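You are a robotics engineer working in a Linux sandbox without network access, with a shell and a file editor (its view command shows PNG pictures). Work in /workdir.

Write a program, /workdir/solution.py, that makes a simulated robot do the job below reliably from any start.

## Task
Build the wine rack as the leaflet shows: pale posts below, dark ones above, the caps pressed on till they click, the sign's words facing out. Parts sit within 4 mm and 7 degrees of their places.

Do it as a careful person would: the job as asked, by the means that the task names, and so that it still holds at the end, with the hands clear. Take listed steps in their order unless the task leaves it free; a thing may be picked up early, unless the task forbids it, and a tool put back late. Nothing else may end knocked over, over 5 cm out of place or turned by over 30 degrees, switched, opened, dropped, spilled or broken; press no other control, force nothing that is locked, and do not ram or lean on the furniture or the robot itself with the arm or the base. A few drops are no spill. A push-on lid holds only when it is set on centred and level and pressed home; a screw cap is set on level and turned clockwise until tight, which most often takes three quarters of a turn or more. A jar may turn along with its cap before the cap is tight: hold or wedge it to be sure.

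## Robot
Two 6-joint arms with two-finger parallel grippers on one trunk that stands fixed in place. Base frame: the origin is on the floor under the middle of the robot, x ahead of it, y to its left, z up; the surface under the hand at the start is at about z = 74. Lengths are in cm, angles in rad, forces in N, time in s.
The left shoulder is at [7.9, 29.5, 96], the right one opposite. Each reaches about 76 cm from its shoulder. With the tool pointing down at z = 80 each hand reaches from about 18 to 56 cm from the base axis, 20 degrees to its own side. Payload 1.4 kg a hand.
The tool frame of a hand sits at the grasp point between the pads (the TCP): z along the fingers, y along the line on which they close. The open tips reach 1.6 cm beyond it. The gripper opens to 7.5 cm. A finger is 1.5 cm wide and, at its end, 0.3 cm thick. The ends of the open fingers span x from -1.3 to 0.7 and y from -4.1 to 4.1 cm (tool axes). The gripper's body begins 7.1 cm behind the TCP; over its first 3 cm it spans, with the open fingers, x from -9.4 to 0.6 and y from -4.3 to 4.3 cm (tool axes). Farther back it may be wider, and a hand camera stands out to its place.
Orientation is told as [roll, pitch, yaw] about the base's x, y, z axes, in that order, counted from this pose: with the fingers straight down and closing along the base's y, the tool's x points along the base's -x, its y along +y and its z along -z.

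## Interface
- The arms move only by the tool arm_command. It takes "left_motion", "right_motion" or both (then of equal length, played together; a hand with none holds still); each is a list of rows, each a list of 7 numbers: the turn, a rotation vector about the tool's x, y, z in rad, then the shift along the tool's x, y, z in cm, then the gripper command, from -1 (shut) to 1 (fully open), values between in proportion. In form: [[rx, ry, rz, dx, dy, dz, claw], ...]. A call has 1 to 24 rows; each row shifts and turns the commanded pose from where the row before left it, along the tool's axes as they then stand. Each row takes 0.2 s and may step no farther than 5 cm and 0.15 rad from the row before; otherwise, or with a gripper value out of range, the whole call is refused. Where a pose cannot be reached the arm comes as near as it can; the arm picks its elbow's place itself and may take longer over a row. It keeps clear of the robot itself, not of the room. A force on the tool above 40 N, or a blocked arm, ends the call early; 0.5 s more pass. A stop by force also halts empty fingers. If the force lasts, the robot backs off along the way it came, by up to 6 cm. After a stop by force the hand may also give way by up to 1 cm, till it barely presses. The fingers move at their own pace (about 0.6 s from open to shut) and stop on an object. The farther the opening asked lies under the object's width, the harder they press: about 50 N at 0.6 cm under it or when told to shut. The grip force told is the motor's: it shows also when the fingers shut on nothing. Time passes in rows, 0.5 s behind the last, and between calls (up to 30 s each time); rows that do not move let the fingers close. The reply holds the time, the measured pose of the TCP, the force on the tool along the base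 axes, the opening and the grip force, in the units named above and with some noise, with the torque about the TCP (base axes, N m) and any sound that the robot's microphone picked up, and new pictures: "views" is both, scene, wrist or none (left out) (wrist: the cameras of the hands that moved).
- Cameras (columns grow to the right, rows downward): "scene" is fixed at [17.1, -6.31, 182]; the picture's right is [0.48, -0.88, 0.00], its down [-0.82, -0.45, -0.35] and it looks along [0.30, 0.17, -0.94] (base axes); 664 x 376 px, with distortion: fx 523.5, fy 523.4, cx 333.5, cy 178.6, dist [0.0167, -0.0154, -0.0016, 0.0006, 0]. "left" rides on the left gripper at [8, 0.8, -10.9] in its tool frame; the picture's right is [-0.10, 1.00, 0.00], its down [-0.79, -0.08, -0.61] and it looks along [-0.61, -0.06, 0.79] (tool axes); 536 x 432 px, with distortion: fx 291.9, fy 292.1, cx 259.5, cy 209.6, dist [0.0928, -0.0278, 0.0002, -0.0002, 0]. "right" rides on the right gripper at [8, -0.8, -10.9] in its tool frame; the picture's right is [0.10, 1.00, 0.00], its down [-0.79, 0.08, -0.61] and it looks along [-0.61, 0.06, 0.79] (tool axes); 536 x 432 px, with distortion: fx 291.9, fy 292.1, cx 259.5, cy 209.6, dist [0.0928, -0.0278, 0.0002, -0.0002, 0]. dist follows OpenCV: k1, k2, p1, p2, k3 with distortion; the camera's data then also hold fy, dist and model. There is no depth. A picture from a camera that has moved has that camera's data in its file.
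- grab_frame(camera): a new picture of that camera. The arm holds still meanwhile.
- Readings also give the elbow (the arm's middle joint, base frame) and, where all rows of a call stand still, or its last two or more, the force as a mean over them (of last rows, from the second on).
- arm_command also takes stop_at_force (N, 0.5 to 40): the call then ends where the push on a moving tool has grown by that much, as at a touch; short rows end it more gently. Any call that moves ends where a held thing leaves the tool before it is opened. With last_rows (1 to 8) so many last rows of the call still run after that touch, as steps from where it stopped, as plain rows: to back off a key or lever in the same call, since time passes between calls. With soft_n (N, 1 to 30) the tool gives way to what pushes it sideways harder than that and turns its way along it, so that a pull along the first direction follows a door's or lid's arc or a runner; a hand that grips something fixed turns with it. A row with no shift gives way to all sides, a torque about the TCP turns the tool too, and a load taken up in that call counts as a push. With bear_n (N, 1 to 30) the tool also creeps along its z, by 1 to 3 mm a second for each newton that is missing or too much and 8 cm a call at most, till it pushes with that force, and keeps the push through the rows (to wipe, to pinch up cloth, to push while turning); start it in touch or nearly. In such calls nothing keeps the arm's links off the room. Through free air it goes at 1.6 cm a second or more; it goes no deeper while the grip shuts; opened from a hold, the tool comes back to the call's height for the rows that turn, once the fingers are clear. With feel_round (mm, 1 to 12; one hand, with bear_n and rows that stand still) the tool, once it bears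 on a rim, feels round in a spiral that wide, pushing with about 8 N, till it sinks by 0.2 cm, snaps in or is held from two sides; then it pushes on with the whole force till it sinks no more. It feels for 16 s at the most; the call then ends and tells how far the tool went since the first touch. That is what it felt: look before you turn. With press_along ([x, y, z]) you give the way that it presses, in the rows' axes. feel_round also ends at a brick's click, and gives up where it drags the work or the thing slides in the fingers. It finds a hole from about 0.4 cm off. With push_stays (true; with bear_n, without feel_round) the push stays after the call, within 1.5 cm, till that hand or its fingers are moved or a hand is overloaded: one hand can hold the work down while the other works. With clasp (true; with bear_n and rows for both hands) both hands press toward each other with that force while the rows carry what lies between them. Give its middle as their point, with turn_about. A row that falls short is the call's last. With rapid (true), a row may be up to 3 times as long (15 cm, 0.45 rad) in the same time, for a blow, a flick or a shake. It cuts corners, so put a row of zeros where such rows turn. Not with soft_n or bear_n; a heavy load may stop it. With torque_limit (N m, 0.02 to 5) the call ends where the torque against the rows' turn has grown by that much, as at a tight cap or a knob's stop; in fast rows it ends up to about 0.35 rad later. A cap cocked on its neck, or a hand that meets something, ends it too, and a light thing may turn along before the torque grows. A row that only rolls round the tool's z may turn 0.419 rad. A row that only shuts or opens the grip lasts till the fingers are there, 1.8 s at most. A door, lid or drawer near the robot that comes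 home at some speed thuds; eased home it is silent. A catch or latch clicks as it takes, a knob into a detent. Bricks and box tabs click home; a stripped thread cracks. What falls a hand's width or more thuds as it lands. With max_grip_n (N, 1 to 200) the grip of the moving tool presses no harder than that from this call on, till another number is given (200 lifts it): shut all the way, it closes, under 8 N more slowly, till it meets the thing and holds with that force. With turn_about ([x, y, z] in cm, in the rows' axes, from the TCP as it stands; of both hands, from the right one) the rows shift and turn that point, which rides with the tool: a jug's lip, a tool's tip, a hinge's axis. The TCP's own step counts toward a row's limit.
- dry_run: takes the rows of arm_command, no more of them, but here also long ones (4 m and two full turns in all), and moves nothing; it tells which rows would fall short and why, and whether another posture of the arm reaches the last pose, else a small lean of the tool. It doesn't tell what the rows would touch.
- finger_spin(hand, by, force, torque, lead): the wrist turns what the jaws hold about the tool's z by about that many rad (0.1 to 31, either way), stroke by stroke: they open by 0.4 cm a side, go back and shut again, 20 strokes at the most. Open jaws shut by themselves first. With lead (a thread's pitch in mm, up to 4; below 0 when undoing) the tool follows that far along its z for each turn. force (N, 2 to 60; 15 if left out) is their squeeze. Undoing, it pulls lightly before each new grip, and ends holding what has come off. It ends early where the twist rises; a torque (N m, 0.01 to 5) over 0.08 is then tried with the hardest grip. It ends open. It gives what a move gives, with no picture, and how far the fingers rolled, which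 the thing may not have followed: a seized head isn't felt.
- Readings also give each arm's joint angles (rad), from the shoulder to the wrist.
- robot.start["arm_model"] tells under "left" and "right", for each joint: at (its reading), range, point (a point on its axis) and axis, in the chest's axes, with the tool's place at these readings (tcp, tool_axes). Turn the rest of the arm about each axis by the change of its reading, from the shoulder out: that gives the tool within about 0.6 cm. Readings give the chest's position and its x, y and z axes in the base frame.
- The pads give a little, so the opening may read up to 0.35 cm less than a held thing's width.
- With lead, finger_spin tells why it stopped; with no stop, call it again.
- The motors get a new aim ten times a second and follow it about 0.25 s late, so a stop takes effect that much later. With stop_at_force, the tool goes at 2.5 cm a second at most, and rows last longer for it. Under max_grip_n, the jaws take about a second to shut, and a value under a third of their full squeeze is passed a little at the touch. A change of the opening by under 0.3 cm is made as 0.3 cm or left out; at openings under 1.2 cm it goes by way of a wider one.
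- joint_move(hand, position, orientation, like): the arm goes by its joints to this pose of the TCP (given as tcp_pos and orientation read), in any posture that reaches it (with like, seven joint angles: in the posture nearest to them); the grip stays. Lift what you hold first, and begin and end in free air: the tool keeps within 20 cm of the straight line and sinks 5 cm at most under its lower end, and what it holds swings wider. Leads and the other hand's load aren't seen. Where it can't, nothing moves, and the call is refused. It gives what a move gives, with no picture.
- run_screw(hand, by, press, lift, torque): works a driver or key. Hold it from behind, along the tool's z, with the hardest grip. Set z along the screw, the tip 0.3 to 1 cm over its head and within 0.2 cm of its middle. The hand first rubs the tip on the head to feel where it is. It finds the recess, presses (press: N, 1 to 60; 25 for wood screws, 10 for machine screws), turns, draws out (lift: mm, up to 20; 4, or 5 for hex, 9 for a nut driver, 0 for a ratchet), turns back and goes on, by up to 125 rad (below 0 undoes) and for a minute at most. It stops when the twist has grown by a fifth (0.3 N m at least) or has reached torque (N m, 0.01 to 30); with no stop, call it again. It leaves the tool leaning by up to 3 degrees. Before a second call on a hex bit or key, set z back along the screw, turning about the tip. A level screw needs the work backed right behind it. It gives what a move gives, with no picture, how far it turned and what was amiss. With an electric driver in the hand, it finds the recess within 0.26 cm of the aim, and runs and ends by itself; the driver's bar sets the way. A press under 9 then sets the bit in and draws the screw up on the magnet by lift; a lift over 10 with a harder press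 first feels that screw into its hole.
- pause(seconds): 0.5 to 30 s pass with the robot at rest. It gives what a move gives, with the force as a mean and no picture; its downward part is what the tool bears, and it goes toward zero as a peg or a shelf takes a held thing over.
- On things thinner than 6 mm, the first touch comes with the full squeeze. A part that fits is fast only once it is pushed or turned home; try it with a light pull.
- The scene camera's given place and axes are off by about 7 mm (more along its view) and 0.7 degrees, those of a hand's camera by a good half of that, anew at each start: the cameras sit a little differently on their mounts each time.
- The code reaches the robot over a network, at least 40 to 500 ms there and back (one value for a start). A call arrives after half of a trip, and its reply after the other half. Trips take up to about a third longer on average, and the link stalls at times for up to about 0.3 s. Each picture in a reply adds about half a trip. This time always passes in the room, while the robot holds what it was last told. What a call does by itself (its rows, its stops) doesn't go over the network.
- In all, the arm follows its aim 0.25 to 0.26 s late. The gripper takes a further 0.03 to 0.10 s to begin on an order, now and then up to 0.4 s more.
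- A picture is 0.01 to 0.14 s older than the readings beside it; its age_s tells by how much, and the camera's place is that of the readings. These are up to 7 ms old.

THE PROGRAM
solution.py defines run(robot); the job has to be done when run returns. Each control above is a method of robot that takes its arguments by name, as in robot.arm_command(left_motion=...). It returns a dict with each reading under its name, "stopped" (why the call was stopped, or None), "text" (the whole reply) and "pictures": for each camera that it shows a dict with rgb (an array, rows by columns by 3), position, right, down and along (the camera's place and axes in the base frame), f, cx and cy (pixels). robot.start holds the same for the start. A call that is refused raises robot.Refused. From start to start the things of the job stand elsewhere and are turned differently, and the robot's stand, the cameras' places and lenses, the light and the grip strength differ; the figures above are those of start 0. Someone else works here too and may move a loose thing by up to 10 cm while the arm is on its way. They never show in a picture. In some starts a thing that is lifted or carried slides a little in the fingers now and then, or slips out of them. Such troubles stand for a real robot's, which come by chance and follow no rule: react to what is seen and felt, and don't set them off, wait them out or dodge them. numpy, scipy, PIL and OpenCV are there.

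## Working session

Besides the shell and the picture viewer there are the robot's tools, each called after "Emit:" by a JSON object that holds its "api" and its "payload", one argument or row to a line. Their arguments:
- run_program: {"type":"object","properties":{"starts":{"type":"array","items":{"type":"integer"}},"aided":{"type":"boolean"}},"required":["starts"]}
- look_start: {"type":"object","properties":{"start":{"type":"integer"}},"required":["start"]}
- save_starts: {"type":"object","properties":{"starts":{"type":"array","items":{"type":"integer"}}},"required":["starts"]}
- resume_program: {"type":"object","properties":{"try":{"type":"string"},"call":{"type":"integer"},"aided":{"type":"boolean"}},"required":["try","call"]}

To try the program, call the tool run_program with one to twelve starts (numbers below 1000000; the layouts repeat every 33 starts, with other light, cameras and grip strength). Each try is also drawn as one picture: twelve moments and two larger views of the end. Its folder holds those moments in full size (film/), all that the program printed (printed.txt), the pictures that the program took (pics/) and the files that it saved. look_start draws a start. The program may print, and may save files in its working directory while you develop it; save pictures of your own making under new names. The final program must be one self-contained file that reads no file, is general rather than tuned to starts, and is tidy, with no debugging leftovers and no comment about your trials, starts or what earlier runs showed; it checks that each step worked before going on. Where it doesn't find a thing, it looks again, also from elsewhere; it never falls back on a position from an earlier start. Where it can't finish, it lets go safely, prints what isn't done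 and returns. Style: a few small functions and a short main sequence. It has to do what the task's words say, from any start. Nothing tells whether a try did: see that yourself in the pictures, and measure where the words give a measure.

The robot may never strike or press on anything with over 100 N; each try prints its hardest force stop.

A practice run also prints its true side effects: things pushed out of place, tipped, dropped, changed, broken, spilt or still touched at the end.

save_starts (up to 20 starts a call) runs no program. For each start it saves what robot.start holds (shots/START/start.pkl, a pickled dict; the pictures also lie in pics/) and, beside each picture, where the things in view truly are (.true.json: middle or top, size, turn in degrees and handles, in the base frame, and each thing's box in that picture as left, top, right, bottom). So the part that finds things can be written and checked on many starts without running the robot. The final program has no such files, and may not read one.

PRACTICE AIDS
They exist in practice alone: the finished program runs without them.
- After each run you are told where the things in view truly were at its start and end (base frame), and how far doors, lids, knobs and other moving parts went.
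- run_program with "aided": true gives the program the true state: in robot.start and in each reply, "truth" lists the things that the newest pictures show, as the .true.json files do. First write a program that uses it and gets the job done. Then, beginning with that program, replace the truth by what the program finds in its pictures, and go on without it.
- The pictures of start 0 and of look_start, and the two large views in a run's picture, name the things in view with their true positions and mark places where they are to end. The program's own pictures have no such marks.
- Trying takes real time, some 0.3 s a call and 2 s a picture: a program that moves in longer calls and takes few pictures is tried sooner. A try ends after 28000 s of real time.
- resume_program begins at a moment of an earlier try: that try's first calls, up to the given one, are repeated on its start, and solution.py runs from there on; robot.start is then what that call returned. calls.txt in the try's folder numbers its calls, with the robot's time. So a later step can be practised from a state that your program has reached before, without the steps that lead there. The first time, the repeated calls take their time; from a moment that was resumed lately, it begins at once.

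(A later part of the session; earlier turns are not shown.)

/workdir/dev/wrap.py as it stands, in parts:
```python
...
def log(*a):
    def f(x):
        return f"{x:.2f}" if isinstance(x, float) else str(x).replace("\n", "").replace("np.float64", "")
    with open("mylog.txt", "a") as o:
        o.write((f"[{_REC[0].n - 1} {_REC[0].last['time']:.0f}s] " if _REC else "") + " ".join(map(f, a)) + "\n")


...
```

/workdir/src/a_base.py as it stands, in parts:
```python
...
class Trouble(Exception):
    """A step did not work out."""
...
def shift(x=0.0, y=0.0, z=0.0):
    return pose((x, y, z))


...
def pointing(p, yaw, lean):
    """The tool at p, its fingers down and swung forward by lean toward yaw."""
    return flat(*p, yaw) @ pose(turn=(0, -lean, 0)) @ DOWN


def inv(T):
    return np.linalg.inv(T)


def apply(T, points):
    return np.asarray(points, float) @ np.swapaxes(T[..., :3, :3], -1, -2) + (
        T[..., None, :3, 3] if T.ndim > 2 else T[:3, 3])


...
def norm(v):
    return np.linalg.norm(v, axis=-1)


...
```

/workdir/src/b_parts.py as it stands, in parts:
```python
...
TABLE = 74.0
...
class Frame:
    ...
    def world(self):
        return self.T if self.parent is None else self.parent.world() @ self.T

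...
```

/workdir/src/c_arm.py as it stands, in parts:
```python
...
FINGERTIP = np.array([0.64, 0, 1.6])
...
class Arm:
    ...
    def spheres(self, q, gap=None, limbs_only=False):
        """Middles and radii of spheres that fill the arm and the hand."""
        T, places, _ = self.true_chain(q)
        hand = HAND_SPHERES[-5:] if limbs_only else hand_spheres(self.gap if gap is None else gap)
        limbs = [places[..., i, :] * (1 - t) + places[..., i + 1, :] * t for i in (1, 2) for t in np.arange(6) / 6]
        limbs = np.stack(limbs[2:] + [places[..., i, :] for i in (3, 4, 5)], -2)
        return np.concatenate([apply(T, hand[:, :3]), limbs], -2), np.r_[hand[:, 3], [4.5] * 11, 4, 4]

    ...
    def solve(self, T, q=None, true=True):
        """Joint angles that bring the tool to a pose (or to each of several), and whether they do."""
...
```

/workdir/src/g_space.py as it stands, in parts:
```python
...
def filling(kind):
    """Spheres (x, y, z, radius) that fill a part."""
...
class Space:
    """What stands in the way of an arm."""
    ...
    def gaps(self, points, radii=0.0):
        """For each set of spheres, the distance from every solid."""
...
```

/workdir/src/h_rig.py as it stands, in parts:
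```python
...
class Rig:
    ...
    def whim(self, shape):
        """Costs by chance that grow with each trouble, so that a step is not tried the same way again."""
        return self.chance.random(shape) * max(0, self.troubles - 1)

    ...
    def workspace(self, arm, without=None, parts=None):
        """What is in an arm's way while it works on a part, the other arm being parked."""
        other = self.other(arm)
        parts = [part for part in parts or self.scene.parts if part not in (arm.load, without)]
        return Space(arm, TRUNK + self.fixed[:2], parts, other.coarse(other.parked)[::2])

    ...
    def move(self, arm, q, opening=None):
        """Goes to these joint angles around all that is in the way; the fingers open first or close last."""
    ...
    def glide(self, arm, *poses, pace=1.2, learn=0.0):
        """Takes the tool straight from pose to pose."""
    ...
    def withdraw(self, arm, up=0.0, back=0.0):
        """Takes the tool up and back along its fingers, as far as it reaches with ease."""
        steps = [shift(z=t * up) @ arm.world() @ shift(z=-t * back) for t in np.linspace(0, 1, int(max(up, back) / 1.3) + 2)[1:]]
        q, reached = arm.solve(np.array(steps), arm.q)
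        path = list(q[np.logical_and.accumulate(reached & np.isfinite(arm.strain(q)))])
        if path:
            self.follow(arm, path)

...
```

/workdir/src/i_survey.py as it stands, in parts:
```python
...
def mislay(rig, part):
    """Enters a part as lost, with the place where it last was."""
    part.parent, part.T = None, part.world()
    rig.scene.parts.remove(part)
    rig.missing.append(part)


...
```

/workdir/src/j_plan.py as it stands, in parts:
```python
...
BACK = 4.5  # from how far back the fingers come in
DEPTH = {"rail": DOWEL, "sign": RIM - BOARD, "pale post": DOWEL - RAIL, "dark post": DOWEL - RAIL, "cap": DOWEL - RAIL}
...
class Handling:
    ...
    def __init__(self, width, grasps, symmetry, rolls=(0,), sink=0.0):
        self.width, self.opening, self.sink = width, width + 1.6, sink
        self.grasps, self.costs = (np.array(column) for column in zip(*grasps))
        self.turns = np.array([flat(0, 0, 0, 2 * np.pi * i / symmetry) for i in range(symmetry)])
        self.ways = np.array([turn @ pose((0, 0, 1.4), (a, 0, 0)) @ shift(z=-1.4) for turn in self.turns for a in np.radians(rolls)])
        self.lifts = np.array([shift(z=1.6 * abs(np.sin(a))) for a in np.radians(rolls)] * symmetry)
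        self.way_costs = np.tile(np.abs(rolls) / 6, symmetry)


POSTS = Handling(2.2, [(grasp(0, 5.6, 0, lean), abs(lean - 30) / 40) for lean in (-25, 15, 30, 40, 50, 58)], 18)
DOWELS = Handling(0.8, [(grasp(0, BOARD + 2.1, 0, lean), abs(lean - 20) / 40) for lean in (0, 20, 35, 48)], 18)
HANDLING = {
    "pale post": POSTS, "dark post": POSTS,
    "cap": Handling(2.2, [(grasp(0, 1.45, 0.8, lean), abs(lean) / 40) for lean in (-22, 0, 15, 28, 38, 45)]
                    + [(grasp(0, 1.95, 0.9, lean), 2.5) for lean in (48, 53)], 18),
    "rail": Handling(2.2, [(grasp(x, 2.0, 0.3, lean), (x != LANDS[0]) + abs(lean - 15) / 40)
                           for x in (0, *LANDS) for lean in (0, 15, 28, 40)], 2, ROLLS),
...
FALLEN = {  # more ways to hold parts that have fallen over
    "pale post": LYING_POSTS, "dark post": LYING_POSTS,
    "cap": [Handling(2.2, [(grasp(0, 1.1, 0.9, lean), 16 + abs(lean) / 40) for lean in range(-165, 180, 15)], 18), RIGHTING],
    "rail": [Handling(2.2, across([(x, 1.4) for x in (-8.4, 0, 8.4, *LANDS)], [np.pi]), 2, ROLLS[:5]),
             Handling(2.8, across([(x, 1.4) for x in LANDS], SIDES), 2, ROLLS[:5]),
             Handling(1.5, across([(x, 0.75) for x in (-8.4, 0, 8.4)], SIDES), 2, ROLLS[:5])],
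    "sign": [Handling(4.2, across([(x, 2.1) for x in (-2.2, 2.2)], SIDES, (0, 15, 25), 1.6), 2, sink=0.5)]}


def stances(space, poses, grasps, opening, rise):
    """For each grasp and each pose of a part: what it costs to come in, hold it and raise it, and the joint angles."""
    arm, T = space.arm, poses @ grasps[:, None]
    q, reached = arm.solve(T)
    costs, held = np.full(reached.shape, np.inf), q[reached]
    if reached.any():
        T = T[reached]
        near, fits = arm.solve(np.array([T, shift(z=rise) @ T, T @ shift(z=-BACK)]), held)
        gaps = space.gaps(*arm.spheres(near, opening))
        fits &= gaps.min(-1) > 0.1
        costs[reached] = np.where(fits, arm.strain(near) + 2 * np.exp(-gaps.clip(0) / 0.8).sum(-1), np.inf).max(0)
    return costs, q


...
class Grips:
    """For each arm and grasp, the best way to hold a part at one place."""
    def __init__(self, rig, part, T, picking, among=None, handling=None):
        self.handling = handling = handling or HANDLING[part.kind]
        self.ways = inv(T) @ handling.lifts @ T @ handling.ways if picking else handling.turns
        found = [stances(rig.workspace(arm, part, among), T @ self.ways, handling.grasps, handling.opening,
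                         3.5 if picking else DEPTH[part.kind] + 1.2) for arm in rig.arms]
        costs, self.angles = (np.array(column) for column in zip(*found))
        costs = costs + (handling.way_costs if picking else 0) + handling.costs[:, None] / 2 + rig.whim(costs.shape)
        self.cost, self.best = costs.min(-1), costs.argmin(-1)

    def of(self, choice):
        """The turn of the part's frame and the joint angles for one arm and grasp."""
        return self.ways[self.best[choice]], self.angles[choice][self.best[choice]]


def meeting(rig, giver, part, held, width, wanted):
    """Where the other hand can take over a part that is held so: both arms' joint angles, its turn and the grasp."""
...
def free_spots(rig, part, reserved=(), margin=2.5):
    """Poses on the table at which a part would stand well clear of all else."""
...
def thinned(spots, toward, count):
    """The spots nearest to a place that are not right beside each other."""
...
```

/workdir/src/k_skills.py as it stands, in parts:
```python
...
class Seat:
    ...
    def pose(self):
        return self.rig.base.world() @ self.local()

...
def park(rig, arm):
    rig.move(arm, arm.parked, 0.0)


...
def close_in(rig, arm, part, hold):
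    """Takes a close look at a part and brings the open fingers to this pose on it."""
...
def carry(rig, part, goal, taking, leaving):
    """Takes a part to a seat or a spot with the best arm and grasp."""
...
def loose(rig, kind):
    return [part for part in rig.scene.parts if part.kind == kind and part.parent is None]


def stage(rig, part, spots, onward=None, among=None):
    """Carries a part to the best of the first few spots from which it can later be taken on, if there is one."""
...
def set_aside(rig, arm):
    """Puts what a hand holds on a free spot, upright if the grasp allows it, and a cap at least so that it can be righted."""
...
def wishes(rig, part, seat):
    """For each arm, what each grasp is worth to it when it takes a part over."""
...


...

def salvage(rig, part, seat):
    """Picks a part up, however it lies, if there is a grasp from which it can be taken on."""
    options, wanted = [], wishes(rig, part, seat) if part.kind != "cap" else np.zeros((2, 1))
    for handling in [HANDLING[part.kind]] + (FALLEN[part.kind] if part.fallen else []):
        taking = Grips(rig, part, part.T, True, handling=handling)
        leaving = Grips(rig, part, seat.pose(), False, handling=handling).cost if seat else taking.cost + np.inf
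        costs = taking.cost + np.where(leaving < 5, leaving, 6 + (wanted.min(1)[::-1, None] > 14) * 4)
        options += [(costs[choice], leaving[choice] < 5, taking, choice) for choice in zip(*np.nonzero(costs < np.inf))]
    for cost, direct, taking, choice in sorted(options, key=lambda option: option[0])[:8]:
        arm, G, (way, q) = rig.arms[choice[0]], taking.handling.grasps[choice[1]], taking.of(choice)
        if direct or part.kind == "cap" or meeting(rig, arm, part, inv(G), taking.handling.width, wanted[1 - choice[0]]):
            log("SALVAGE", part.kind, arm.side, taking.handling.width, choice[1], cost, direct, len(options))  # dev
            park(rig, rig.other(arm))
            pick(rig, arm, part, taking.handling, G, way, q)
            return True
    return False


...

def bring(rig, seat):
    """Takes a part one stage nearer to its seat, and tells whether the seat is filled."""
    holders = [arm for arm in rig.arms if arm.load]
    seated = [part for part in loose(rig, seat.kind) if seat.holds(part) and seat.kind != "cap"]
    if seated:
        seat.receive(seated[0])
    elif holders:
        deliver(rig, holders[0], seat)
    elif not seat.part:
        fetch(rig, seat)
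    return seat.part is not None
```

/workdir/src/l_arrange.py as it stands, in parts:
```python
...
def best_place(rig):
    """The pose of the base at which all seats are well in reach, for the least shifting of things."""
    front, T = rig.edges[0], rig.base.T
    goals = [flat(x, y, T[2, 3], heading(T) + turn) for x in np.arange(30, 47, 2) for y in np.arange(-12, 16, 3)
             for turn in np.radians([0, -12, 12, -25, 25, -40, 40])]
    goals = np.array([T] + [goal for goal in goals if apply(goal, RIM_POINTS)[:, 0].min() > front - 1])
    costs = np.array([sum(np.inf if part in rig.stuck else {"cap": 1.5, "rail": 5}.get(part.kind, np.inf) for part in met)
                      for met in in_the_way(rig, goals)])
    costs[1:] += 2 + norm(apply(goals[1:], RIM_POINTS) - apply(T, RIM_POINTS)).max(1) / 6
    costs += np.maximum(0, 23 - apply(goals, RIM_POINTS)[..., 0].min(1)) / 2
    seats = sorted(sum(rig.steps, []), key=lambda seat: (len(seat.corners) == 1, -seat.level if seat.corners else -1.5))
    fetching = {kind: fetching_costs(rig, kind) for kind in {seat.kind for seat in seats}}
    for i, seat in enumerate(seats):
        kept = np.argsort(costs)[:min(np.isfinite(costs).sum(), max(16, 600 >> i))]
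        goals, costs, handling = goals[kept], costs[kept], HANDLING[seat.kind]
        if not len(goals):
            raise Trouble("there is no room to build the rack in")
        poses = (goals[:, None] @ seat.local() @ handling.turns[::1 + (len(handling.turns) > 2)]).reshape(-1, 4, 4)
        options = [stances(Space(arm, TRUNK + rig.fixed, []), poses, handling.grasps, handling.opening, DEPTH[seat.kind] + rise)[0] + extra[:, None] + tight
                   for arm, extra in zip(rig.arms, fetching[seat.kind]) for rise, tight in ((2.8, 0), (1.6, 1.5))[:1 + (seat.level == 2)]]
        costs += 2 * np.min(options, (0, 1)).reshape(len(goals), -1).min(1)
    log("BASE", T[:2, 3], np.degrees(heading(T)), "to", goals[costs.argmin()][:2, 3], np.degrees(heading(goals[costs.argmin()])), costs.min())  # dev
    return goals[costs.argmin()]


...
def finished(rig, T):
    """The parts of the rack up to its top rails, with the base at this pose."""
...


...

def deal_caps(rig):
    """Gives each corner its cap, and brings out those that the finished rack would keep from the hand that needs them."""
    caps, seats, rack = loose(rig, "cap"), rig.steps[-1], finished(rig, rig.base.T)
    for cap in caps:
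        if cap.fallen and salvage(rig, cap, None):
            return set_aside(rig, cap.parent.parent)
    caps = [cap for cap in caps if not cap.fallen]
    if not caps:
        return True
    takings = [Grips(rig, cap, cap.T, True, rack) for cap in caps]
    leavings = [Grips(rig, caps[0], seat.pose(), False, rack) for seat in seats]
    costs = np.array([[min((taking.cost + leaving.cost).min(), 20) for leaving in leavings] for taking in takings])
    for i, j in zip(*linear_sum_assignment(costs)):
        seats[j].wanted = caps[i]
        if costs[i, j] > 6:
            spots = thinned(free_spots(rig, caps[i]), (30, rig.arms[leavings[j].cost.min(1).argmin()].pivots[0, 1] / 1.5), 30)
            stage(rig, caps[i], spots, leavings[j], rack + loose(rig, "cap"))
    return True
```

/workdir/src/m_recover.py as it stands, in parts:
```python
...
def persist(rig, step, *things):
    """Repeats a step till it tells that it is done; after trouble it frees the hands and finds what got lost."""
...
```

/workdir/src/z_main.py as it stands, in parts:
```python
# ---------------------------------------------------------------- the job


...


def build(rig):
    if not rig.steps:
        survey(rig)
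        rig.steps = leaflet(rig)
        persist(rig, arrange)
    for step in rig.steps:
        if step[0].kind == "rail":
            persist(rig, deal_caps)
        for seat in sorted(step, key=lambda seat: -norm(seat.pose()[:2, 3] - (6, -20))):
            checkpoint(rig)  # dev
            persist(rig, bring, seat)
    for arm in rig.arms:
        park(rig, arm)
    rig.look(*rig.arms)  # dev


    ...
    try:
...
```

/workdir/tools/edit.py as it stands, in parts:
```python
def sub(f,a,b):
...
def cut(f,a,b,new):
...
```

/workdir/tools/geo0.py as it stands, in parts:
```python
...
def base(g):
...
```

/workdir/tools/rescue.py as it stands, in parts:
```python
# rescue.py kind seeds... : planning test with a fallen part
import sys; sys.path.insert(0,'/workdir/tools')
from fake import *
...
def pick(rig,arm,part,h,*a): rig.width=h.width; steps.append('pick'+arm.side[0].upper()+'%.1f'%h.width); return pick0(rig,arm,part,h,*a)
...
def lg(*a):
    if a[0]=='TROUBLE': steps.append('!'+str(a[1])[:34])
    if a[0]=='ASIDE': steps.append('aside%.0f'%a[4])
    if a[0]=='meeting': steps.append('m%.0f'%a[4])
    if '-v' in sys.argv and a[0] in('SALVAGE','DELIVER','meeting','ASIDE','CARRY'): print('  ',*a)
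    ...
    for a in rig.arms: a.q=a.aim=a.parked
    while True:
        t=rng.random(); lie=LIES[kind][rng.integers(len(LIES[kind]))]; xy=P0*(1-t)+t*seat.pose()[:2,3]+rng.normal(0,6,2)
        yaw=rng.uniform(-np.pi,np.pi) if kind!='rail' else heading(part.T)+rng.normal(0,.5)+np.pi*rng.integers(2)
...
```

```bash
cd /workdir; pkill -f rescue.py; cat > /tmp/e4.py <<'E'
import sys; sys.path.insert(0,'/workdir/tools')
from edit import *
sub('j_plan.py',"self.width, self.opening, self.sink = width, width + 1.6, sink","self.width, self.opening, self.room, self.sink = width, width + 1.6, 0.1, sink")
sub('j_plan.py',"""        self.way_costs = np.tile(np.abs(rolls) / 6, symmetry)
""",'''        self.way_costs = np.tile(np.abs(rolls) / 6, symmetry)

    def tight(self):
        """The same for a narrow place: the fingers barely open, and may brush what is beside them."""
        other = copy.copy(self)
        other.opening, other.room = self.width + 0.7, -0.25
        return other
''')
sub('j_plan.py',"def stances(space, poses, grasps, opening, rise):","def stances(space, poses, grasps, opening, rise, room=0.1):")
sub('j_plan.py',"fits &= gaps.min(-1) > 0.1","fits &= gaps.min(-1) > room")
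sub('j_plan.py',"3.5 if picking else DEPTH[part.kind] + 1.2) for arm","3.5 if picking else DEPTH[part.kind] + 1.2, handling.room) for arm")
sub('j_plan.py',"SIDES, (0, 15, 25), 1.6)","SIDES, (-25, -12, 0, 15, 25), 1.6)")
cut('k_skills.py',"def salvage","def bring",'''def salvage(rig, part, seat, tight=False):
    """Picks a part up, however it lies, if there is a grasp from which it can be taken on."""
    options, wanted = [], wishes(rig, part, seat) if part.kind != "cap" else np.zeros((2, 1))
    for handling in [HANDLING[part.kind]] + (FALLEN[part.kind] if part.fallen else []):
        taking = Grips(rig, part, part.T, True, handling=handling.tight() if tight else handling)
        leaving = Grips(rig, part, seat.pose(), False, handling=handling).cost if seat else taking.cost + np.inf
        costs = taking.cost + np.where(leaving < 5, leaving, 6 + (wanted.min(1)[::-1, None] > 14) * 4)
        options += [(costs[choice], leaving[choice] < 5, taking, choice) for choice in zip(*np.nonzero(costs < np.inf))]
    for cost, direct, taking, choice in sorted(options, key=lambda option: option[0])[:8]:
        arm, G, (way, q) = rig.arms[choice[0]], taking.handling.grasps[choice[1]], taking.of(choice)
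        if direct or part.kind == "cap" or meeting(rig, arm, part, inv(G), taking.handling.width, wanted[1 - choice[0]]):
            log("SALVAGE", part.kind, arm.side, taking.handling.width, choice[1], cost, direct, len(options), "tight" * tight)  # dev
            park(rig, rig.other(arm))
            pick(rig, arm, part, taking.handling, G, way, q)
            return True
    return not tight and salvage(rig, part, seat, True)


def pushes(rig, part):
    """Ways to push a part along the table: how open the place is that it gets to, and where the push begins and ends."""
    spheres, (front, right, left) = filling(part.kind), rig.edges
    points, radii = apply(part.T, spheres[:, :3]), spheres[:, 3] / 1.2
    others = Space(None, rig.fixed[1:], [other for other in rig.scene.parts if other is not part])
    for angle in np.arange(16) * np.pi / 8:
        way = np.array([np.cos(angle), np.sin(angle), 0])
        swept = points + np.arange(9)[:, None, None] * way
        gaps, (x, y, _) = others.gaps(swept, radii).min(-1), swept.mean(1).T
        inside = (x > min(x[0], front + 5) - 0.1) & (y > min(y[0], right + 7) - 0.1) & (y < max(y[0], left - 7) + 0.1)
        far = np.logical_and.accumulate(inside & (gaps > min(gaps[0], 0) - 0.3)).sum() - 1
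        offset = points - points.mean(0)
        rear = (offset @ way + 1.5 * np.abs(np.cross(offset, way)[:, 2])).argmin()
        start = points[rear] - (1.2 * radii[rear] + 1.0) * way
        start[2] = max(start[2] - 0.4, TABLE + 0.45)
        if far > 2:
            handy = min(abs(norm(arm.pivots[0, :2] - (x[far], y[far])) - 38) for arm in rig.arms)
            yield min(gaps[far], 7) + far / 4 - max(handy - 8, 0) / 2, start, start + (far + 1) * way


def nudge(rig, part):
    """Pushes a part that cannot be gripped toward the open with the shut fingertips, if that can be done."""
    tips = np.array([pointing((0, 0, 0), *np.radians([yaw, lean])) @ shift(z=-FINGERTIP[2])
                     for yaw in range(-150, 181, 30) for lean in (-25, 0, 22, 42)])
    options = []
    for (gain, start, end), arm in itertools.product(pushes(rig, part), rig.arms):
        costs, q = stances(rig.workspace(arm), shift(*start)[None], tips, 0.0, 1, -0.15)
        costs += stances(rig.workspace(arm, part), np.array([shift(*(start + end) / 2), shift(*end)]), tips, 0.0, 1, -0.15)[0].max(1, keepdims=True)
        costs = costs[:, 0] / 3 - gain + rig.whim(1)
        options.append((costs.min(), arm, q[costs.argmin(), 0], tips[costs.argmin()], start, end))
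    if not any(option[0] < np.inf for option in options):
        return False
    cost, arm, q, tip, start, end = min(options, key=lambda option: option[0])
    log("NUDGE", part.kind, arm.side, start, end, cost)  # dev
    park(rig, rig.other(arm))
    rig.move(arm, arm.solve(shift(*start) @ tip @ shift(z=-BACK), q)[0], 0.0)
    close_in(rig, arm, part, inv(part.T) @ shift(*start) @ tip)
    mislay(rig, part)
    part.T = shift(*(end - start)) @ part.T
    rig.glide(arm, shift(*(end - start)) @ arm.world(), pace=0.5)
    rig.withdraw(arm, back=6.5)
    return True


def fetch(rig, seat):
    """Takes a part straight to its seat, or else into a hand or to a spot from which it can be taken there."""
    parts = sorted(loose(rig, seat.kind), key=lambda part: part.T[0, 3])
    if any(salvage(rig, part, seat) or nudge(rig, part) for part in parts if part.fallen):
        return
    parts = [part for part in parts if not part.fallen][:1 if seat.kind == "rail" and rig.troubles < 2 else 6]
    if not parts:
        raise Trouble(f"no {seat.kind} can be reached")
    takings = {part: Grips(rig, part, part.T, True) for part in parts}
    leaving = Grips(rig, parts[0], seat.pose(), False)
    part = min(parts, key=lambda part: (takings[part].cost + leaving.cost).min() + 5 * (part is not seat.wanted))
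    if np.isfinite(takings[part].cost + leaving.cost).any():
        return carry(rig, part, seat, takings[part], leaving)
    part = min(parts, key=lambda part: takings[part].cost.min())
    spots = thinned(free_spots(rig, part), (32, (part.T[1, 3] + seat.pose()[1, 3]) / 2), 60)
    if not (stage(rig, part, spots, leaving) or salvage(rig, part, seat) or nudge(rig, part)):
        raise Trouble(f"there is no way to bring the {part.kind} to its seat")


''')
sub('l_arrange.py',"np.inf if part in rig.stuck else","np.inf if part in rig.stuck or part.fallen else")
cut('l_arrange.py',"def deal_caps","    if not caps:",'''def right_caps(rig):
    """Sets up a cap that lies on its side; tells whether there is none left that can be reached now."""
    for cap in loose(rig, "cap"):
        if cap.fallen and salvage(rig, cap, None):
            return set_aside(rig, cap.parent.parent)
    return True


def deal_caps(rig):
    """Gives each corner its cap, and brings out those that the finished rack would keep from the hand that needs them."""
    caps, seats, rack = [cap for cap in loose(rig, "cap") if not cap.fallen], rig.steps[-1], finished(rig, rig.base.T)
''')
sub('z_main.py',"        persist(rig, arrange)","        persist(rig, right_caps)\n        persist(rig, arrange)")
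sub('z_main.py',"            persist(rig, deal_caps)","            persist(rig, right_caps)\n            persist(rig, deal_caps)")
sub('../tools/rescue.py',"    if a[0]=='ASIDE'","    if a[0]=='NUDGE': steps.append('nudge%s%s'%(a[2][0],(a[4]-a[3])[:2].round().astype(int)))\n    if a[0]=='SALVAGE' and a[-1]: steps.append('tight')\n    if a[0]=='ASIDE'")
sub('../tools/rescue.py',"    while True:\n","    for _ in range(300):\n")
E
python3 /tmp/e4.py; cd tools; (OMP_NUM_THREADS=1 timeout 400 python3 rescue.py pale_post 4 6 8 9 10 11 12 13 > ../view/f1.txt 2>&1; OMP_NUM_THREADS=1 timeout 100 python3 rescue.py sign 3 >> ../view/f1.txt 2>&1 ) &  OMP_NUM_THREADS=1 timeout 520 python3 rescue.py cap $(seq 0 11) 2>&1 | cut -c1-190; wait; cut -c1-190 ../view/f1.txt
```

```text
0 L4 n18 at 54,-4 x[ 0.4 -0.9 -0. ] z[-0. 0. -1.] ok pickR2.2 aside119 pickR2.2 aside88 pickR2.2 5s
1 L5 n16 at 36,-12 x[ 0. 0. -1.] z[-1. -0.2 0. ] FAIL nudger[ 4 -2] !no cap can be reached 9s
2 L8 n18 at 61,-41 x[ 0. 0. -1.] z[0.8 0.6 0. ] ok tight pickR2.2 aside87 pickR2.2 5s
3 L12 n18 at 55,-29 x[ 0. 0. -1.] z[-0.8 -0.6 0. ] ok pickR2.2 aside9 pickR2.2 2s
4 L19 n17 at 59,-10 x[-0.8 -0.6 -0. ] z[ 0. 0. -1.] ok pickR2.2 aside119 pickR2.2 aside88 pickR2.2 5s
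5 L24 n17 at 27,-14 x[ 1. -0. -0.] z[-0. 0. -1.] ok pickR2.2 aside126 pickR2.2 aside87 pickR2.2 5s
6 L25 n16 at 19,-6 x[ 0.2 -1. -0. ] z[-0. 0. -1.] ok pickR2.2 aside111 pickR2.2 aside87 pickR2.2 6s
7 L29 n18 at 56,2 x[-0.3 1. -0. ] z[ 0. -0. -1.] FAIL !no cap can be reached 4s
8 L4 n17 at 23,-3 x[ 0. 0. -1.] z[-0.7 0.7 0. ] ok tight pickR2.2 aside96 pickR2.2 5s
9 L5 n16 at 20,-18 x[-0.2 -1. -0. ] z[ 0. 0. -1.] ok pickR2.2 aside111 pickR2.2 aside88 pickR2.2 4s
10 L8 n18 at 71,-28 x[ 0. 0. -1.] z[-1. 0.3 0. ] ok pickR2.2 1s
11 L12 n15 at 41,-42 x[-0.5 -0.9 -0. ] z[ 0. 0. -1.] ok pickR2.2 aside119 pickR2.2 aside88 pickL2.2 4s
4 L19 n5 at 40,-8 x[ 0. 0. -1.] z[ 1. -0.1 0. ] ok m8 tight pickL0.8 pickR2.2 10s
6 L25 n4 at 52,29 x[ 0. 0. -1.] z[0.3 1. 0. ] FAIL nudgel[0 9] nudgel[ 0 -9] nudgel[0 9] nudgel[ 0 -9] nudgel[0 9] nudgel[ 0 -9] nudgel[0 9] nudgel[ 0 -9] nudgel[0 9] nudgel[ 0 -9]  57s
8 L4 n5 at 23,-4 x[ 0. 0. -1.] z[-0.7 0.7 0. ] ok m4 pickL2.2 pickR2.2 8s
9 L5 n4 at 50,10 x[ 0. 0. -1.] z[0.1 1. 0. ] ok pickL2.2 2s
10 L8 n6 at 47,-12 x[ 0. 0. -1.] z[1. 0.1 0. ] ok pickR0.8 2s
11 L12 n3 at 58,-14 x[ 0. 0. -1.] z[0.5 0.9 0. ] ok tight pickL0.8 3s
12 L19 n5 at 60,-31 x[ 0. 0. -1.] z[ 0.8 -0.6 0. ] ok m4 pickR2.2 pickL2.2 8s
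13 L24 n6 at 31,-22 x[ 0. 0. -1.] z[0.1 1. 0. ] ok pickL0.8 2s
3 L12 n0 at 26,-38 x[-0.5 -0.8 0. ] z[-0.8 0.5 -0. ] ok m4 tight pickR4.2 pickL0.6 15s
```

```bash
cd /workdir && wc -l src/* && cat src/a_base.py src/b_parts.py src/c_arm.py
```

```text
    85 src/a_base.py
   114 src/b_parts.py
   183 src/c_arm.py
   203 src/d_vision.py
   159 src/e_scene.py
   162 src/f_find.py
   118 src/g_space.py
   169 src/h_rig.py
   137 src/i_survey.py
   192 src/j_plan.py
   392 src/k_skills.py
   145 src/l_arrange.py
   133 src/m_recover.py
    38 src/z_main.py
  2230 total
import contextlib
import copy
import itertools

import cv2
import numpy as np
from scipy import ndimage
from scipy.optimize import linear_sum_assignment
from scipy.sparse.csgraph import dijkstra
from scipy.spatial.transform import Rotation as Rot


class Trouble(Exception):
    """A step did not work out."""


# ---------------------------------------------------------------- rigid poses (4x4, cm)

QUARTER = np.pi / 2
DOWN = np.diag([-1.0, 1.0, -1.0, 1.0])


def pose(p=(0, 0, 0), turn=(0, 0, 0)):
    T = np.eye(4)
    T[:3, :3] = cv2.Rodrigues(np.array(turn, float))[0]
    T[:3, 3] = p
    return T


def shift(x=0.0, y=0.0, z=0.0):
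    return pose((x, y, z))


def flat(x, y, z, yaw=0.0):
    return pose((x, y, z), (0, 0, yaw))


def pointing(p, yaw, lean):
    """The tool at p, its fingers down and swung forward by lean toward yaw."""
    return flat(*p, yaw) @ pose(turn=(0, -lean, 0)) @ DOWN


def inv(T):
    return np.linalg.inv(T)


def apply(T, points):
    return np.asarray(points, float) @ np.swapaxes(T[..., :3, :3], -1, -2) + (
        T[..., None, :3, 3] if T.ndim > 2 else T[:3, 3])


def rotation_vector(R):
    v = (R[..., [2, 0, 1], [1, 2, 0]] - R[..., [1, 2, 0], [2, 0, 1]]) / 2
    return unit(v) * np.arctan2(norm(v), (np.einsum("...ii", R) - 1) / 2)[..., None]


def twist(T):
    """The shift and the rotation vector of a pose, or of several."""
    return np.concatenate([T[..., :3, 3], rotation_vector(T[..., :3, :3])], -1)


def skew(v):
    return np.array([[0, -v[2], v[1]], [v[2], 0, -v[0]], [-v[1], v[0], 0]])


def adjoint(T):
    """Turns a small motion in a frame's own axes into one in the base frame."""
    R = T[:3, :3]
    return np.block([[R, skew(T[:3, 3]) @ R], [np.zeros((3, 3)), R]])


def heading(T):
    return np.arctan2(T[1, 0], T[0, 0])


def wrap(angle):
    return (angle + np.pi) % (2 * np.pi) - np.pi


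def norm(v):
    return np.linalg.norm(v, axis=-1)


def unit(v):
    return v / np.maximum(norm(v), 1e-9)[..., None]
# ---------------------------------------------------------------- the kit

TABLE = 74.0
WOOD, DARK, BRASS, BLUE, BLACK, GREY, OTHER, HOLE = range(8)
BOARD, RIM, RAIL, POST, CAP, MAT = 1.8, 2.8, 2.8, 7.4, 2.3, 0.8  # heights
DOWEL = 4.2  # a dowel's free length
ROWS, SPAN, SLOT = (-4.65, 7.35), 14.0, -8.55  # the dowels and the sign's slot on the base
BACKDROP = 200  # flat things are drawn behind all that stands on them
LANDS = (-4.2, 4.2)  # where a rail has its full height between the scallops


def slab(x0, x1, y0, y1, z0, z1, nx=1, ny=1):
    xs, ys = np.linspace(x0, x1, nx + 1), np.linspace(y0, y1, ny + 1)
    return [np.array(list(itertools.product(xs[i:i + 2], ys[j:j + 2], (z0, z1))))
            for i in range(nx) for j in range(ny)]


def lathe(profile, x=0.0, y=0.0):
    a = np.arange(20) * np.pi / 10
    return [np.vstack([np.c_[x + r * np.cos(a), y + r * np.sin(a), 0 * a + z] for r, z in profile])]


def painted(pieces, paint, behind=0.0):
    """Convex pieces with their colour, and how much farther back than they lie they are drawn."""
    return [(points, paint, behind) for points in pieces]


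def dowel(x, y, z):
    top = z + DOWEL
    return painted(lathe([(0.4, z), (0.4, z + RAIL)], x, y)
                   + lathe([(0.4, z + RAIL), (0.4, top - 0.3), (0.25, top)], x, y), WOOD)


def base_pieces():
    pieces = painted(slab(-16, 16, -9.85, 9.85, 0, BOARD, 6, 4), DARK, BACKDROP)
    for x, y in itertools.product((-SPAN, SPAN), ROWS):
        pieces += dowel(x, y, BOARD)
    for s in (-1, 1):
        pieces += painted(slab(-3.95, 3.95, SLOT + 0.4 * s, SLOT + 0.75 * s, RIM, RIM, 3)
                          + slab(3.6 * s, 3.95 * s, SLOT - 0.4, SLOT + 0.4, RIM, RIM), BRASS)
    return pieces


def rail_pieces():
    u, radius = np.linspace(-2.97, 2.97, 7), 3.98
    xs = np.r_[-15.6, -12.4, u - 8.4, u, u + 8.4, 12.4, 15.6]
    hs = np.r_[RAIL, RAIL, np.tile(RAIL - 1.33 + radius - np.sqrt(radius ** 2 - u ** 2), 3), RAIL, RAIL]
    body = [np.array([(xs[k], y, z) for k in (i, i + 1) for y in (-1.1, 1.1) for z in (0, hs[k])])
            for i in range(len(xs) - 1)]
    return painted(body, WOOD) + painted(lathe([(0.46, RAIL)], -SPAN) + lathe([(0.46, RAIL)], SPAN), HOLE, -0.3)


def post_pieces(paint):
    body = sum((lathe([(1.1, POST * i / 3), (1.1, POST * (i + 1) / 3)]) for i in range(3)), [])
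    return painted(body, paint) + dowel(0, 0, POST)


class Shape:
    def __init__(self, pieces):
        points, paints, behind = zip(*pieces)
        self.points, self.paints, self.behind = np.vstack(points), np.array(paints), np.array(behind)
        self.ends = np.cumsum([0] + [len(p) for p in points])
        self.middles = np.array([p.mean(0) for p in points])
        self.middle = (self.points.min(0) + self.points.max(0)) / 2
        self.facing = np.array([(np.ptp(p[:, 2]) == 0) * (1 if p[0, 2] else -1) for p in points])  # of flat pieces: up or down


SHAPES = {kind: Shape(pieces) for kind, pieces in {
    "base": base_pieces(),
    "rail": rail_pieces(),
    "pale post": post_pieces(WOOD),
    "dark post": post_pieces(DARK),
    "cap": painted(lathe([(1.1, 0)] + [(1.1 * np.cos(a), 1.75 + 0.55 * np.sin(a)) for a in (0, 0.5, 1, 1.5)]), BRASS)
    + painted(lathe([(0.44, 0)]), HOLE, -0.5),
    "sign": painted(slab(-3.5, 3.5, -0.3, 0.3, 0, 1.05, 3) + slab(-3.5, 3.5, -0.3, 0.3, 1.05, 4.2, 3), BLACK),
    "stand": painted(slab(-4.5, 4.5, -2.05, 2.05, 0, 0.4, 2), WOOD, BACKDROP)
    + painted(slab(-3.75, 3.75, -0.9, -0.5, 0.4, 1.45, 3) + slab(-3.75, 3.75, 0.5, 0.9, 0.4, 1.45, 3), WOOD),
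    "mat": painted(slab(-10.4, 10.4, -9, 9, 0, MAT, 4, 3), BLUE, BACKDROP),
}.items()}


class Frame:
    """A pose that is being estimated, given in the frame of its parent (none: the robot's base)."""

    def __init__(self, T, parent=None):
        self.T, self.parent = T, parent

    def world(self):
        return self.T if self.parent is None else self.parent.world() @ self.T

    def slopes(self):
        return adjoint(self.world())

    def state(self):
        return self.T

    def restore(self, T, step):
        self.T = T @ pose(step[:3], step[3:])


class Part(Frame):
    def __init__(self, kind, T):
        super().__init__(T)
        self.kind, self.shape = kind, SHAPES[kind]
        self.under, self.fallen = [], False  # the parts that are set on it; whether it lies otherwise than it stands

    def covered(self):
        """Which of its pieces lie inside or right under the parts that are set on it."""
        hidden = np.zeros(len(self.shape.paints), bool)
        for other in self.under:
            x, y, z = apply(inv(other.world()) @ self.world(), self.shape.middles).T
            low, high = other.shape.points.min(0), other.shape.points.max(0)
            hidden |= (low[0] < x) & (x < high[0]) & (np.abs(y) < 0.5) & (-0.2 < z) & (z < min(high[2], RAIL) - 0.2)
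        return hidden
# ---------------------------------------------------------------- the arms

JOINTS = [0, 1, 3, 4, 5, 6]
# What is unknown of an arm: joint offsets, their drift with posture, sag under gravity, its stand.
OFFSET, DRIFT, SAG, STAND = (slice(6 * i, 6 * i + 6) for i in range(4))
ARM_DOUBT = np.r_[[0.04] * 6, np.radians([0.12, 0.12, 0.12, 0.15, 0.15, 0.15]),
                  0, 0.02, 0.02, 0.02, 0.02, 0, [0.7] * 3, [0.02] * 3]
STIFFNESS = np.array([80, 80, 80, 11, 11, 10]) * 100.0  # N cm for each rad that a joint trails its command
FRICTION = np.radians([0.3, 0.62, 0.62, 0.48, 0.47, 0.42])  # how far a joint trails before it moves
FINGERTIP = np.array([0.64, 0, 1.6])
FINGER = np.array([(1.6, -0.7, 0.3), (-5.2, -8.2, 2.35), (-7.2, -9.4, 2.7)])  # z, the back edge's x, thickness


def gripper_pieces(gap):
    finger = np.array([(x, y + gap / 2, z) for z, back, thick in FINGER for x in (back, 0.65) for y in (0, thick)])
    return [finger, finger * [1, -1, 1]] + slab(-9.4, 0.6, -4.3, 4.3, -10.1, -6.3)


def finger_spheres():
    """Spheres (x, y, z, radius) that fill a shut finger."""
    for z in (1.15, 0.2, -1.0, -2.4, -4.0, -5.8):
        back, thick = (np.interp(-z, -FINGER[:, 0], FINGER[:, i]) for i in (1, 2))
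        radius = max(0.45, thick / 2 + 0.1)
        for x in np.linspace(back + radius, 0.65 - radius, int((0.65 - back) / (1.7 * radius)) + 1):
            yield x, thick / 2, z, radius


FINGER_SPHERES = np.array(list(finger_spheres()))
HAND_SPHERES = np.array([(x, y, -8.6, 2.0) for x in (-7.6, -4.4, -1.2) for y in (-2.6, 0, 2.6)]
                        + [(-4.4, 0, -12.5, 3.6), (1, 0, -13, 1), (3.5, 0, -13, 1), (6, 0, -13, 1), (9.1, 0, -12.3, 2.6)])


def hand_spheres(gap):
    fingers = FINGER_SPHERES + [0, gap / 2, 0, 0]
    return np.vstack([fingers, fingers * [1, -1, 1, 1], HAND_SPHERES])


class Arm:
    """One arm: where its motors say it is, and where it truly is by the estimated errors."""

    def __init__(self, side, start):
        model = start["arm_model"][side]
        self.side, self.parent = side, None
        self.chest = shift(*start["chest position"])
        self.axes = unit(np.array(model["axis"], float)[JOINTS])
        self.pivots = apply(self.chest, np.array(model["point"])[JOINTS])
        self.rest, self.range = np.array(model["at"])[JOINTS], np.array(model["range"])[JOINTS]
        self.tool = self.chest @ pose(model["tcp"], Rot.from_matrix(np.array(model["tool_axes"]).T).as_rotvec())
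        self.screws = np.zeros((6, 4, 4))
        for screw, axis, pivot in zip(self.screws, self.axes, self.pivots):
            screw[:3] = np.c_[skew(axis), np.cross(pivot, axis)]
        self.errors = np.zeros(len(ARM_DOUBT))
        self.read(start)
        self.aim, self.opening, self.load, self.astray = self.q, self.gap, None, False
        self.bias, self.sense = np.zeros(6), np.zeros(6)
        self.parked = self.solve(pointing((25, 34 * np.sign(self.pivots[0, 1]), 102), 0, 0.15))[0]
        self.grip, self.camera = Frame(np.eye(4), self), Camera(self, start["pictures"][side])

    def read(self, reply):
        T = shift(*reply[self.side + "_tcp_pos"])
        T[:3, :3] = Rot.from_euler("xyz", reply[self.side + "_orientation"]).as_matrix()
        self.reading = T @ DOWN
        self.q = self.solve(self.reading, np.array(reply[self.side + "_joint angles"])[JOINTS], true=False)[0]
        self.gap = reply[self.side + "_finger_gap"]
        self.force = np.array(reply[self.side + "_wrist_force"])

    def chain(self, q):
        """The tool's pose, the joints' places and their axes for these joint angles."""
        a = (q - self.rest)[..., None, None]
        links = np.eye(4) + np.sin(a) * self.screws + (1 - np.cos(a)) * (self.screws @ self.screws)
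        for i in range(1, 6):
            links[..., i, :, :] = links[..., i - 1, :, :] @ links[..., i, :, :]
        R = links[..., :3, :3]
        places = (R @ self.pivots[..., None])[..., 0] + links[..., :3, 3]
        return links[..., 5, :, :] @ self.tool, places, (R @ self.axes[..., None])[..., 0]

    def weights(self, q):
        """How much of the arm's weight bears on each joint, about 1 at most."""
        T, places, axes = self.chain(q)
        levers = (T[..., None, :3, 3] + 2 * places[..., 5:, :]) / 3 - places
        return (levers[..., 0] * axes[..., 1] - levers[..., 1] * axes[..., 0]) / [1, 35, 30, 12, 12, 1]

    def true_chain(self, q):
        e = self.errors
        T, places, axes = self.chain(q + e[OFFSET] + e[DRIFT] + e[SAG] * self.weights(q))
        stand = self.chest @ pose(*np.split(e[STAND], 2)) @ inv(self.chest)
        return stand @ T, apply(stand, places), axes @ stand[:3, :3].T

    def world(self):
        return self.true_chain(self.q)[0]

    def spheres(self, q, gap=None, limbs_only=False):
        """Middles and radii of spheres that fill the arm and the hand."""
        T, places, _ = self.true_chain(q)
        hand = HAND_SPHERES[-5:] if limbs_only else hand_spheres(self.gap if gap is None else gap)
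        limbs = [places[..., i, :] * (1 - t) + places[..., i + 1, :] * t for i in (1, 2) for t in np.arange(6) / 6]
        limbs = np.stack(limbs[2:] + [places[..., i, :] for i in (3, 4, 5)], -2)
        return np.concatenate([apply(T, hand[:, :3]), limbs], -2), np.r_[hand[:, 3], [4.5] * 11, 4, 4]

    def coarse(self, q):
        """Fewer and wider spheres, for the arm as an obstacle."""
        return [(point, max(radius, 1.2) + (1.5 if radius > 3.9 else 1.0))
                for i, (point, radius) in enumerate(zip(*self.spheres(q))) if radius > 1.9 or i % 3 == 0]

    def strain(self, q):
        """Grows as joints near their limits or the elbow straightens; infinite beyond."""
        room = np.minimum(q - self.range[:, 0] - [0.2, 0.6, 0.2, 0, 0.25, 0], self.range[:, 1] - q - [0.2, 0, 0.5, 0, 0.25, 0])
        return np.where(room.min(-1) > 0.05, np.exp(-room / 0.12).sum(-1) + 2.5 * np.exp(-room[..., 2] / 0.25), np.inf)

    def yielding(self, q, force):
        """By how much the commands must lead the joints for the tool to push with this force."""
        T, places, axes = self.true_chain(q)
        return np.cross(axes, T[..., None, :3, 3] - places) @ force / STIFFNESS

    def slopes(self):
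        """How the tool moves with each of the errors."""
        _, places, axes = self.true_chain(self.q)
        joints = np.c_[np.cross(places, axes), axes].T
        return np.c_[joints, joints, joints * self.weights(self.q), adjoint(self.chest)]

    def state(self):
        return self.errors

    def restore(self, errors, step):
        self.errors = errors + step

    def solve(self, T, q=None, true=True):
        """Joint angles that bring the tool to a pose (or to each of several), and whether they do."""
        if q is None:
            q = self.guess(T)
        q = np.broadcast_to(q, T.shape[:-2] + (6,))
        slack = 0.03 if true else -0.1
        for _ in range(30):
            now, places, axes = self.true_chain(q) if true else self.chain(q)
            turn = rotation_vector(T[..., :3, :3] @ np.swapaxes(now[..., :3, :3], -1, -2))
            miss = np.concatenate([T[..., :3, 3] - now[..., :3, 3], 20 * turn], -1)
            if norm(miss).max() < 2e-3:
                break
            J = np.concatenate([np.cross(axes, now[..., None, :3, 3] - places), 20 * axes], -1)
            step = np.linalg.solve(J @ np.swapaxes(J, -1, -2) + 0.5 * np.eye(6), J @ miss[..., None])[..., 0]
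            step /= np.maximum(1, np.abs(step).max(-1, keepdims=True) / 0.4)
            q = np.clip(q + step, self.range[:, 0] + slack, self.range[:, 1] - slack)
        return q, norm(miss) < 0.02

    def reach(self, poses):
        """Joint angles for poses close by."""
        q, reached = self.solve(np.array(poses), self.q)
        if not reached[-1]:
            raise Trouble(f"a place is out of the {self.side} arm's reach")
        return q

    def guess(self, T):
        """The upright posture, swung toward a pose and rolled as it is."""
        def angles(T):
            out = T[..., :3, 3] - 15 * T[..., :3, 2] - self.pivots[0]
            swing = np.arctan2(out[..., 1], out[..., 0])
            return swing, wrap(np.arctan2(-T[..., 0, 1], T[..., 1, 1]) - swing)
        (swing, roll), (swing0, roll0) = angles(T), angles(self.tool)
        q = np.broadcast_to(self.rest, T.shape[:-2] + (6,)).copy()
        q[..., 0] += (swing - swing0) * self.axes[0, 2]
        q[..., 5] += (roll - roll0) * np.sign(self.axes[5, 2])
        return np.clip(q, *self.range.T)

    def led(self, path):
        """The commands for these joint angles: each joint is led by as much as its friction holds it back."""
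        commands, last = [], self.q
        for q in path:
            moved = np.abs(q - last) > 0.002
            self.sense, last = np.where(moved, np.sign(q - last), self.sense), np.where(moved, q, last)
            commands.append(q + self.bias + FRICTION * self.sense)
        return commands

    def rows(self, path):
        """arm_command rows that lead through these joint angles, and the angles at each row's end."""
        stops = [self.aim]
        for q in path:
            poses = self.chain(np.linspace(stops[-1], q, 9))[0]
            steps = twist(inv(poses[:-1]) @ poses[1:])
            count = max(norm(steps[:, :3]).max() / 0.56, norm(steps[:, 3:]).max() / 0.0175, np.abs(q - stops[-1]).max() / 0.15)
            stops += list(np.linspace(stops[-1], q, int(count) + 2)[1:])
        poses = self.chain(np.array(stops))[0]
        steps = twist(inv(poses[:-1]) @ poses[1:])
        return [[*map(float, s[3:]), *map(float, s[:3]), self.opening / 3.75 - 1] for s in steps], stops[1:]
```

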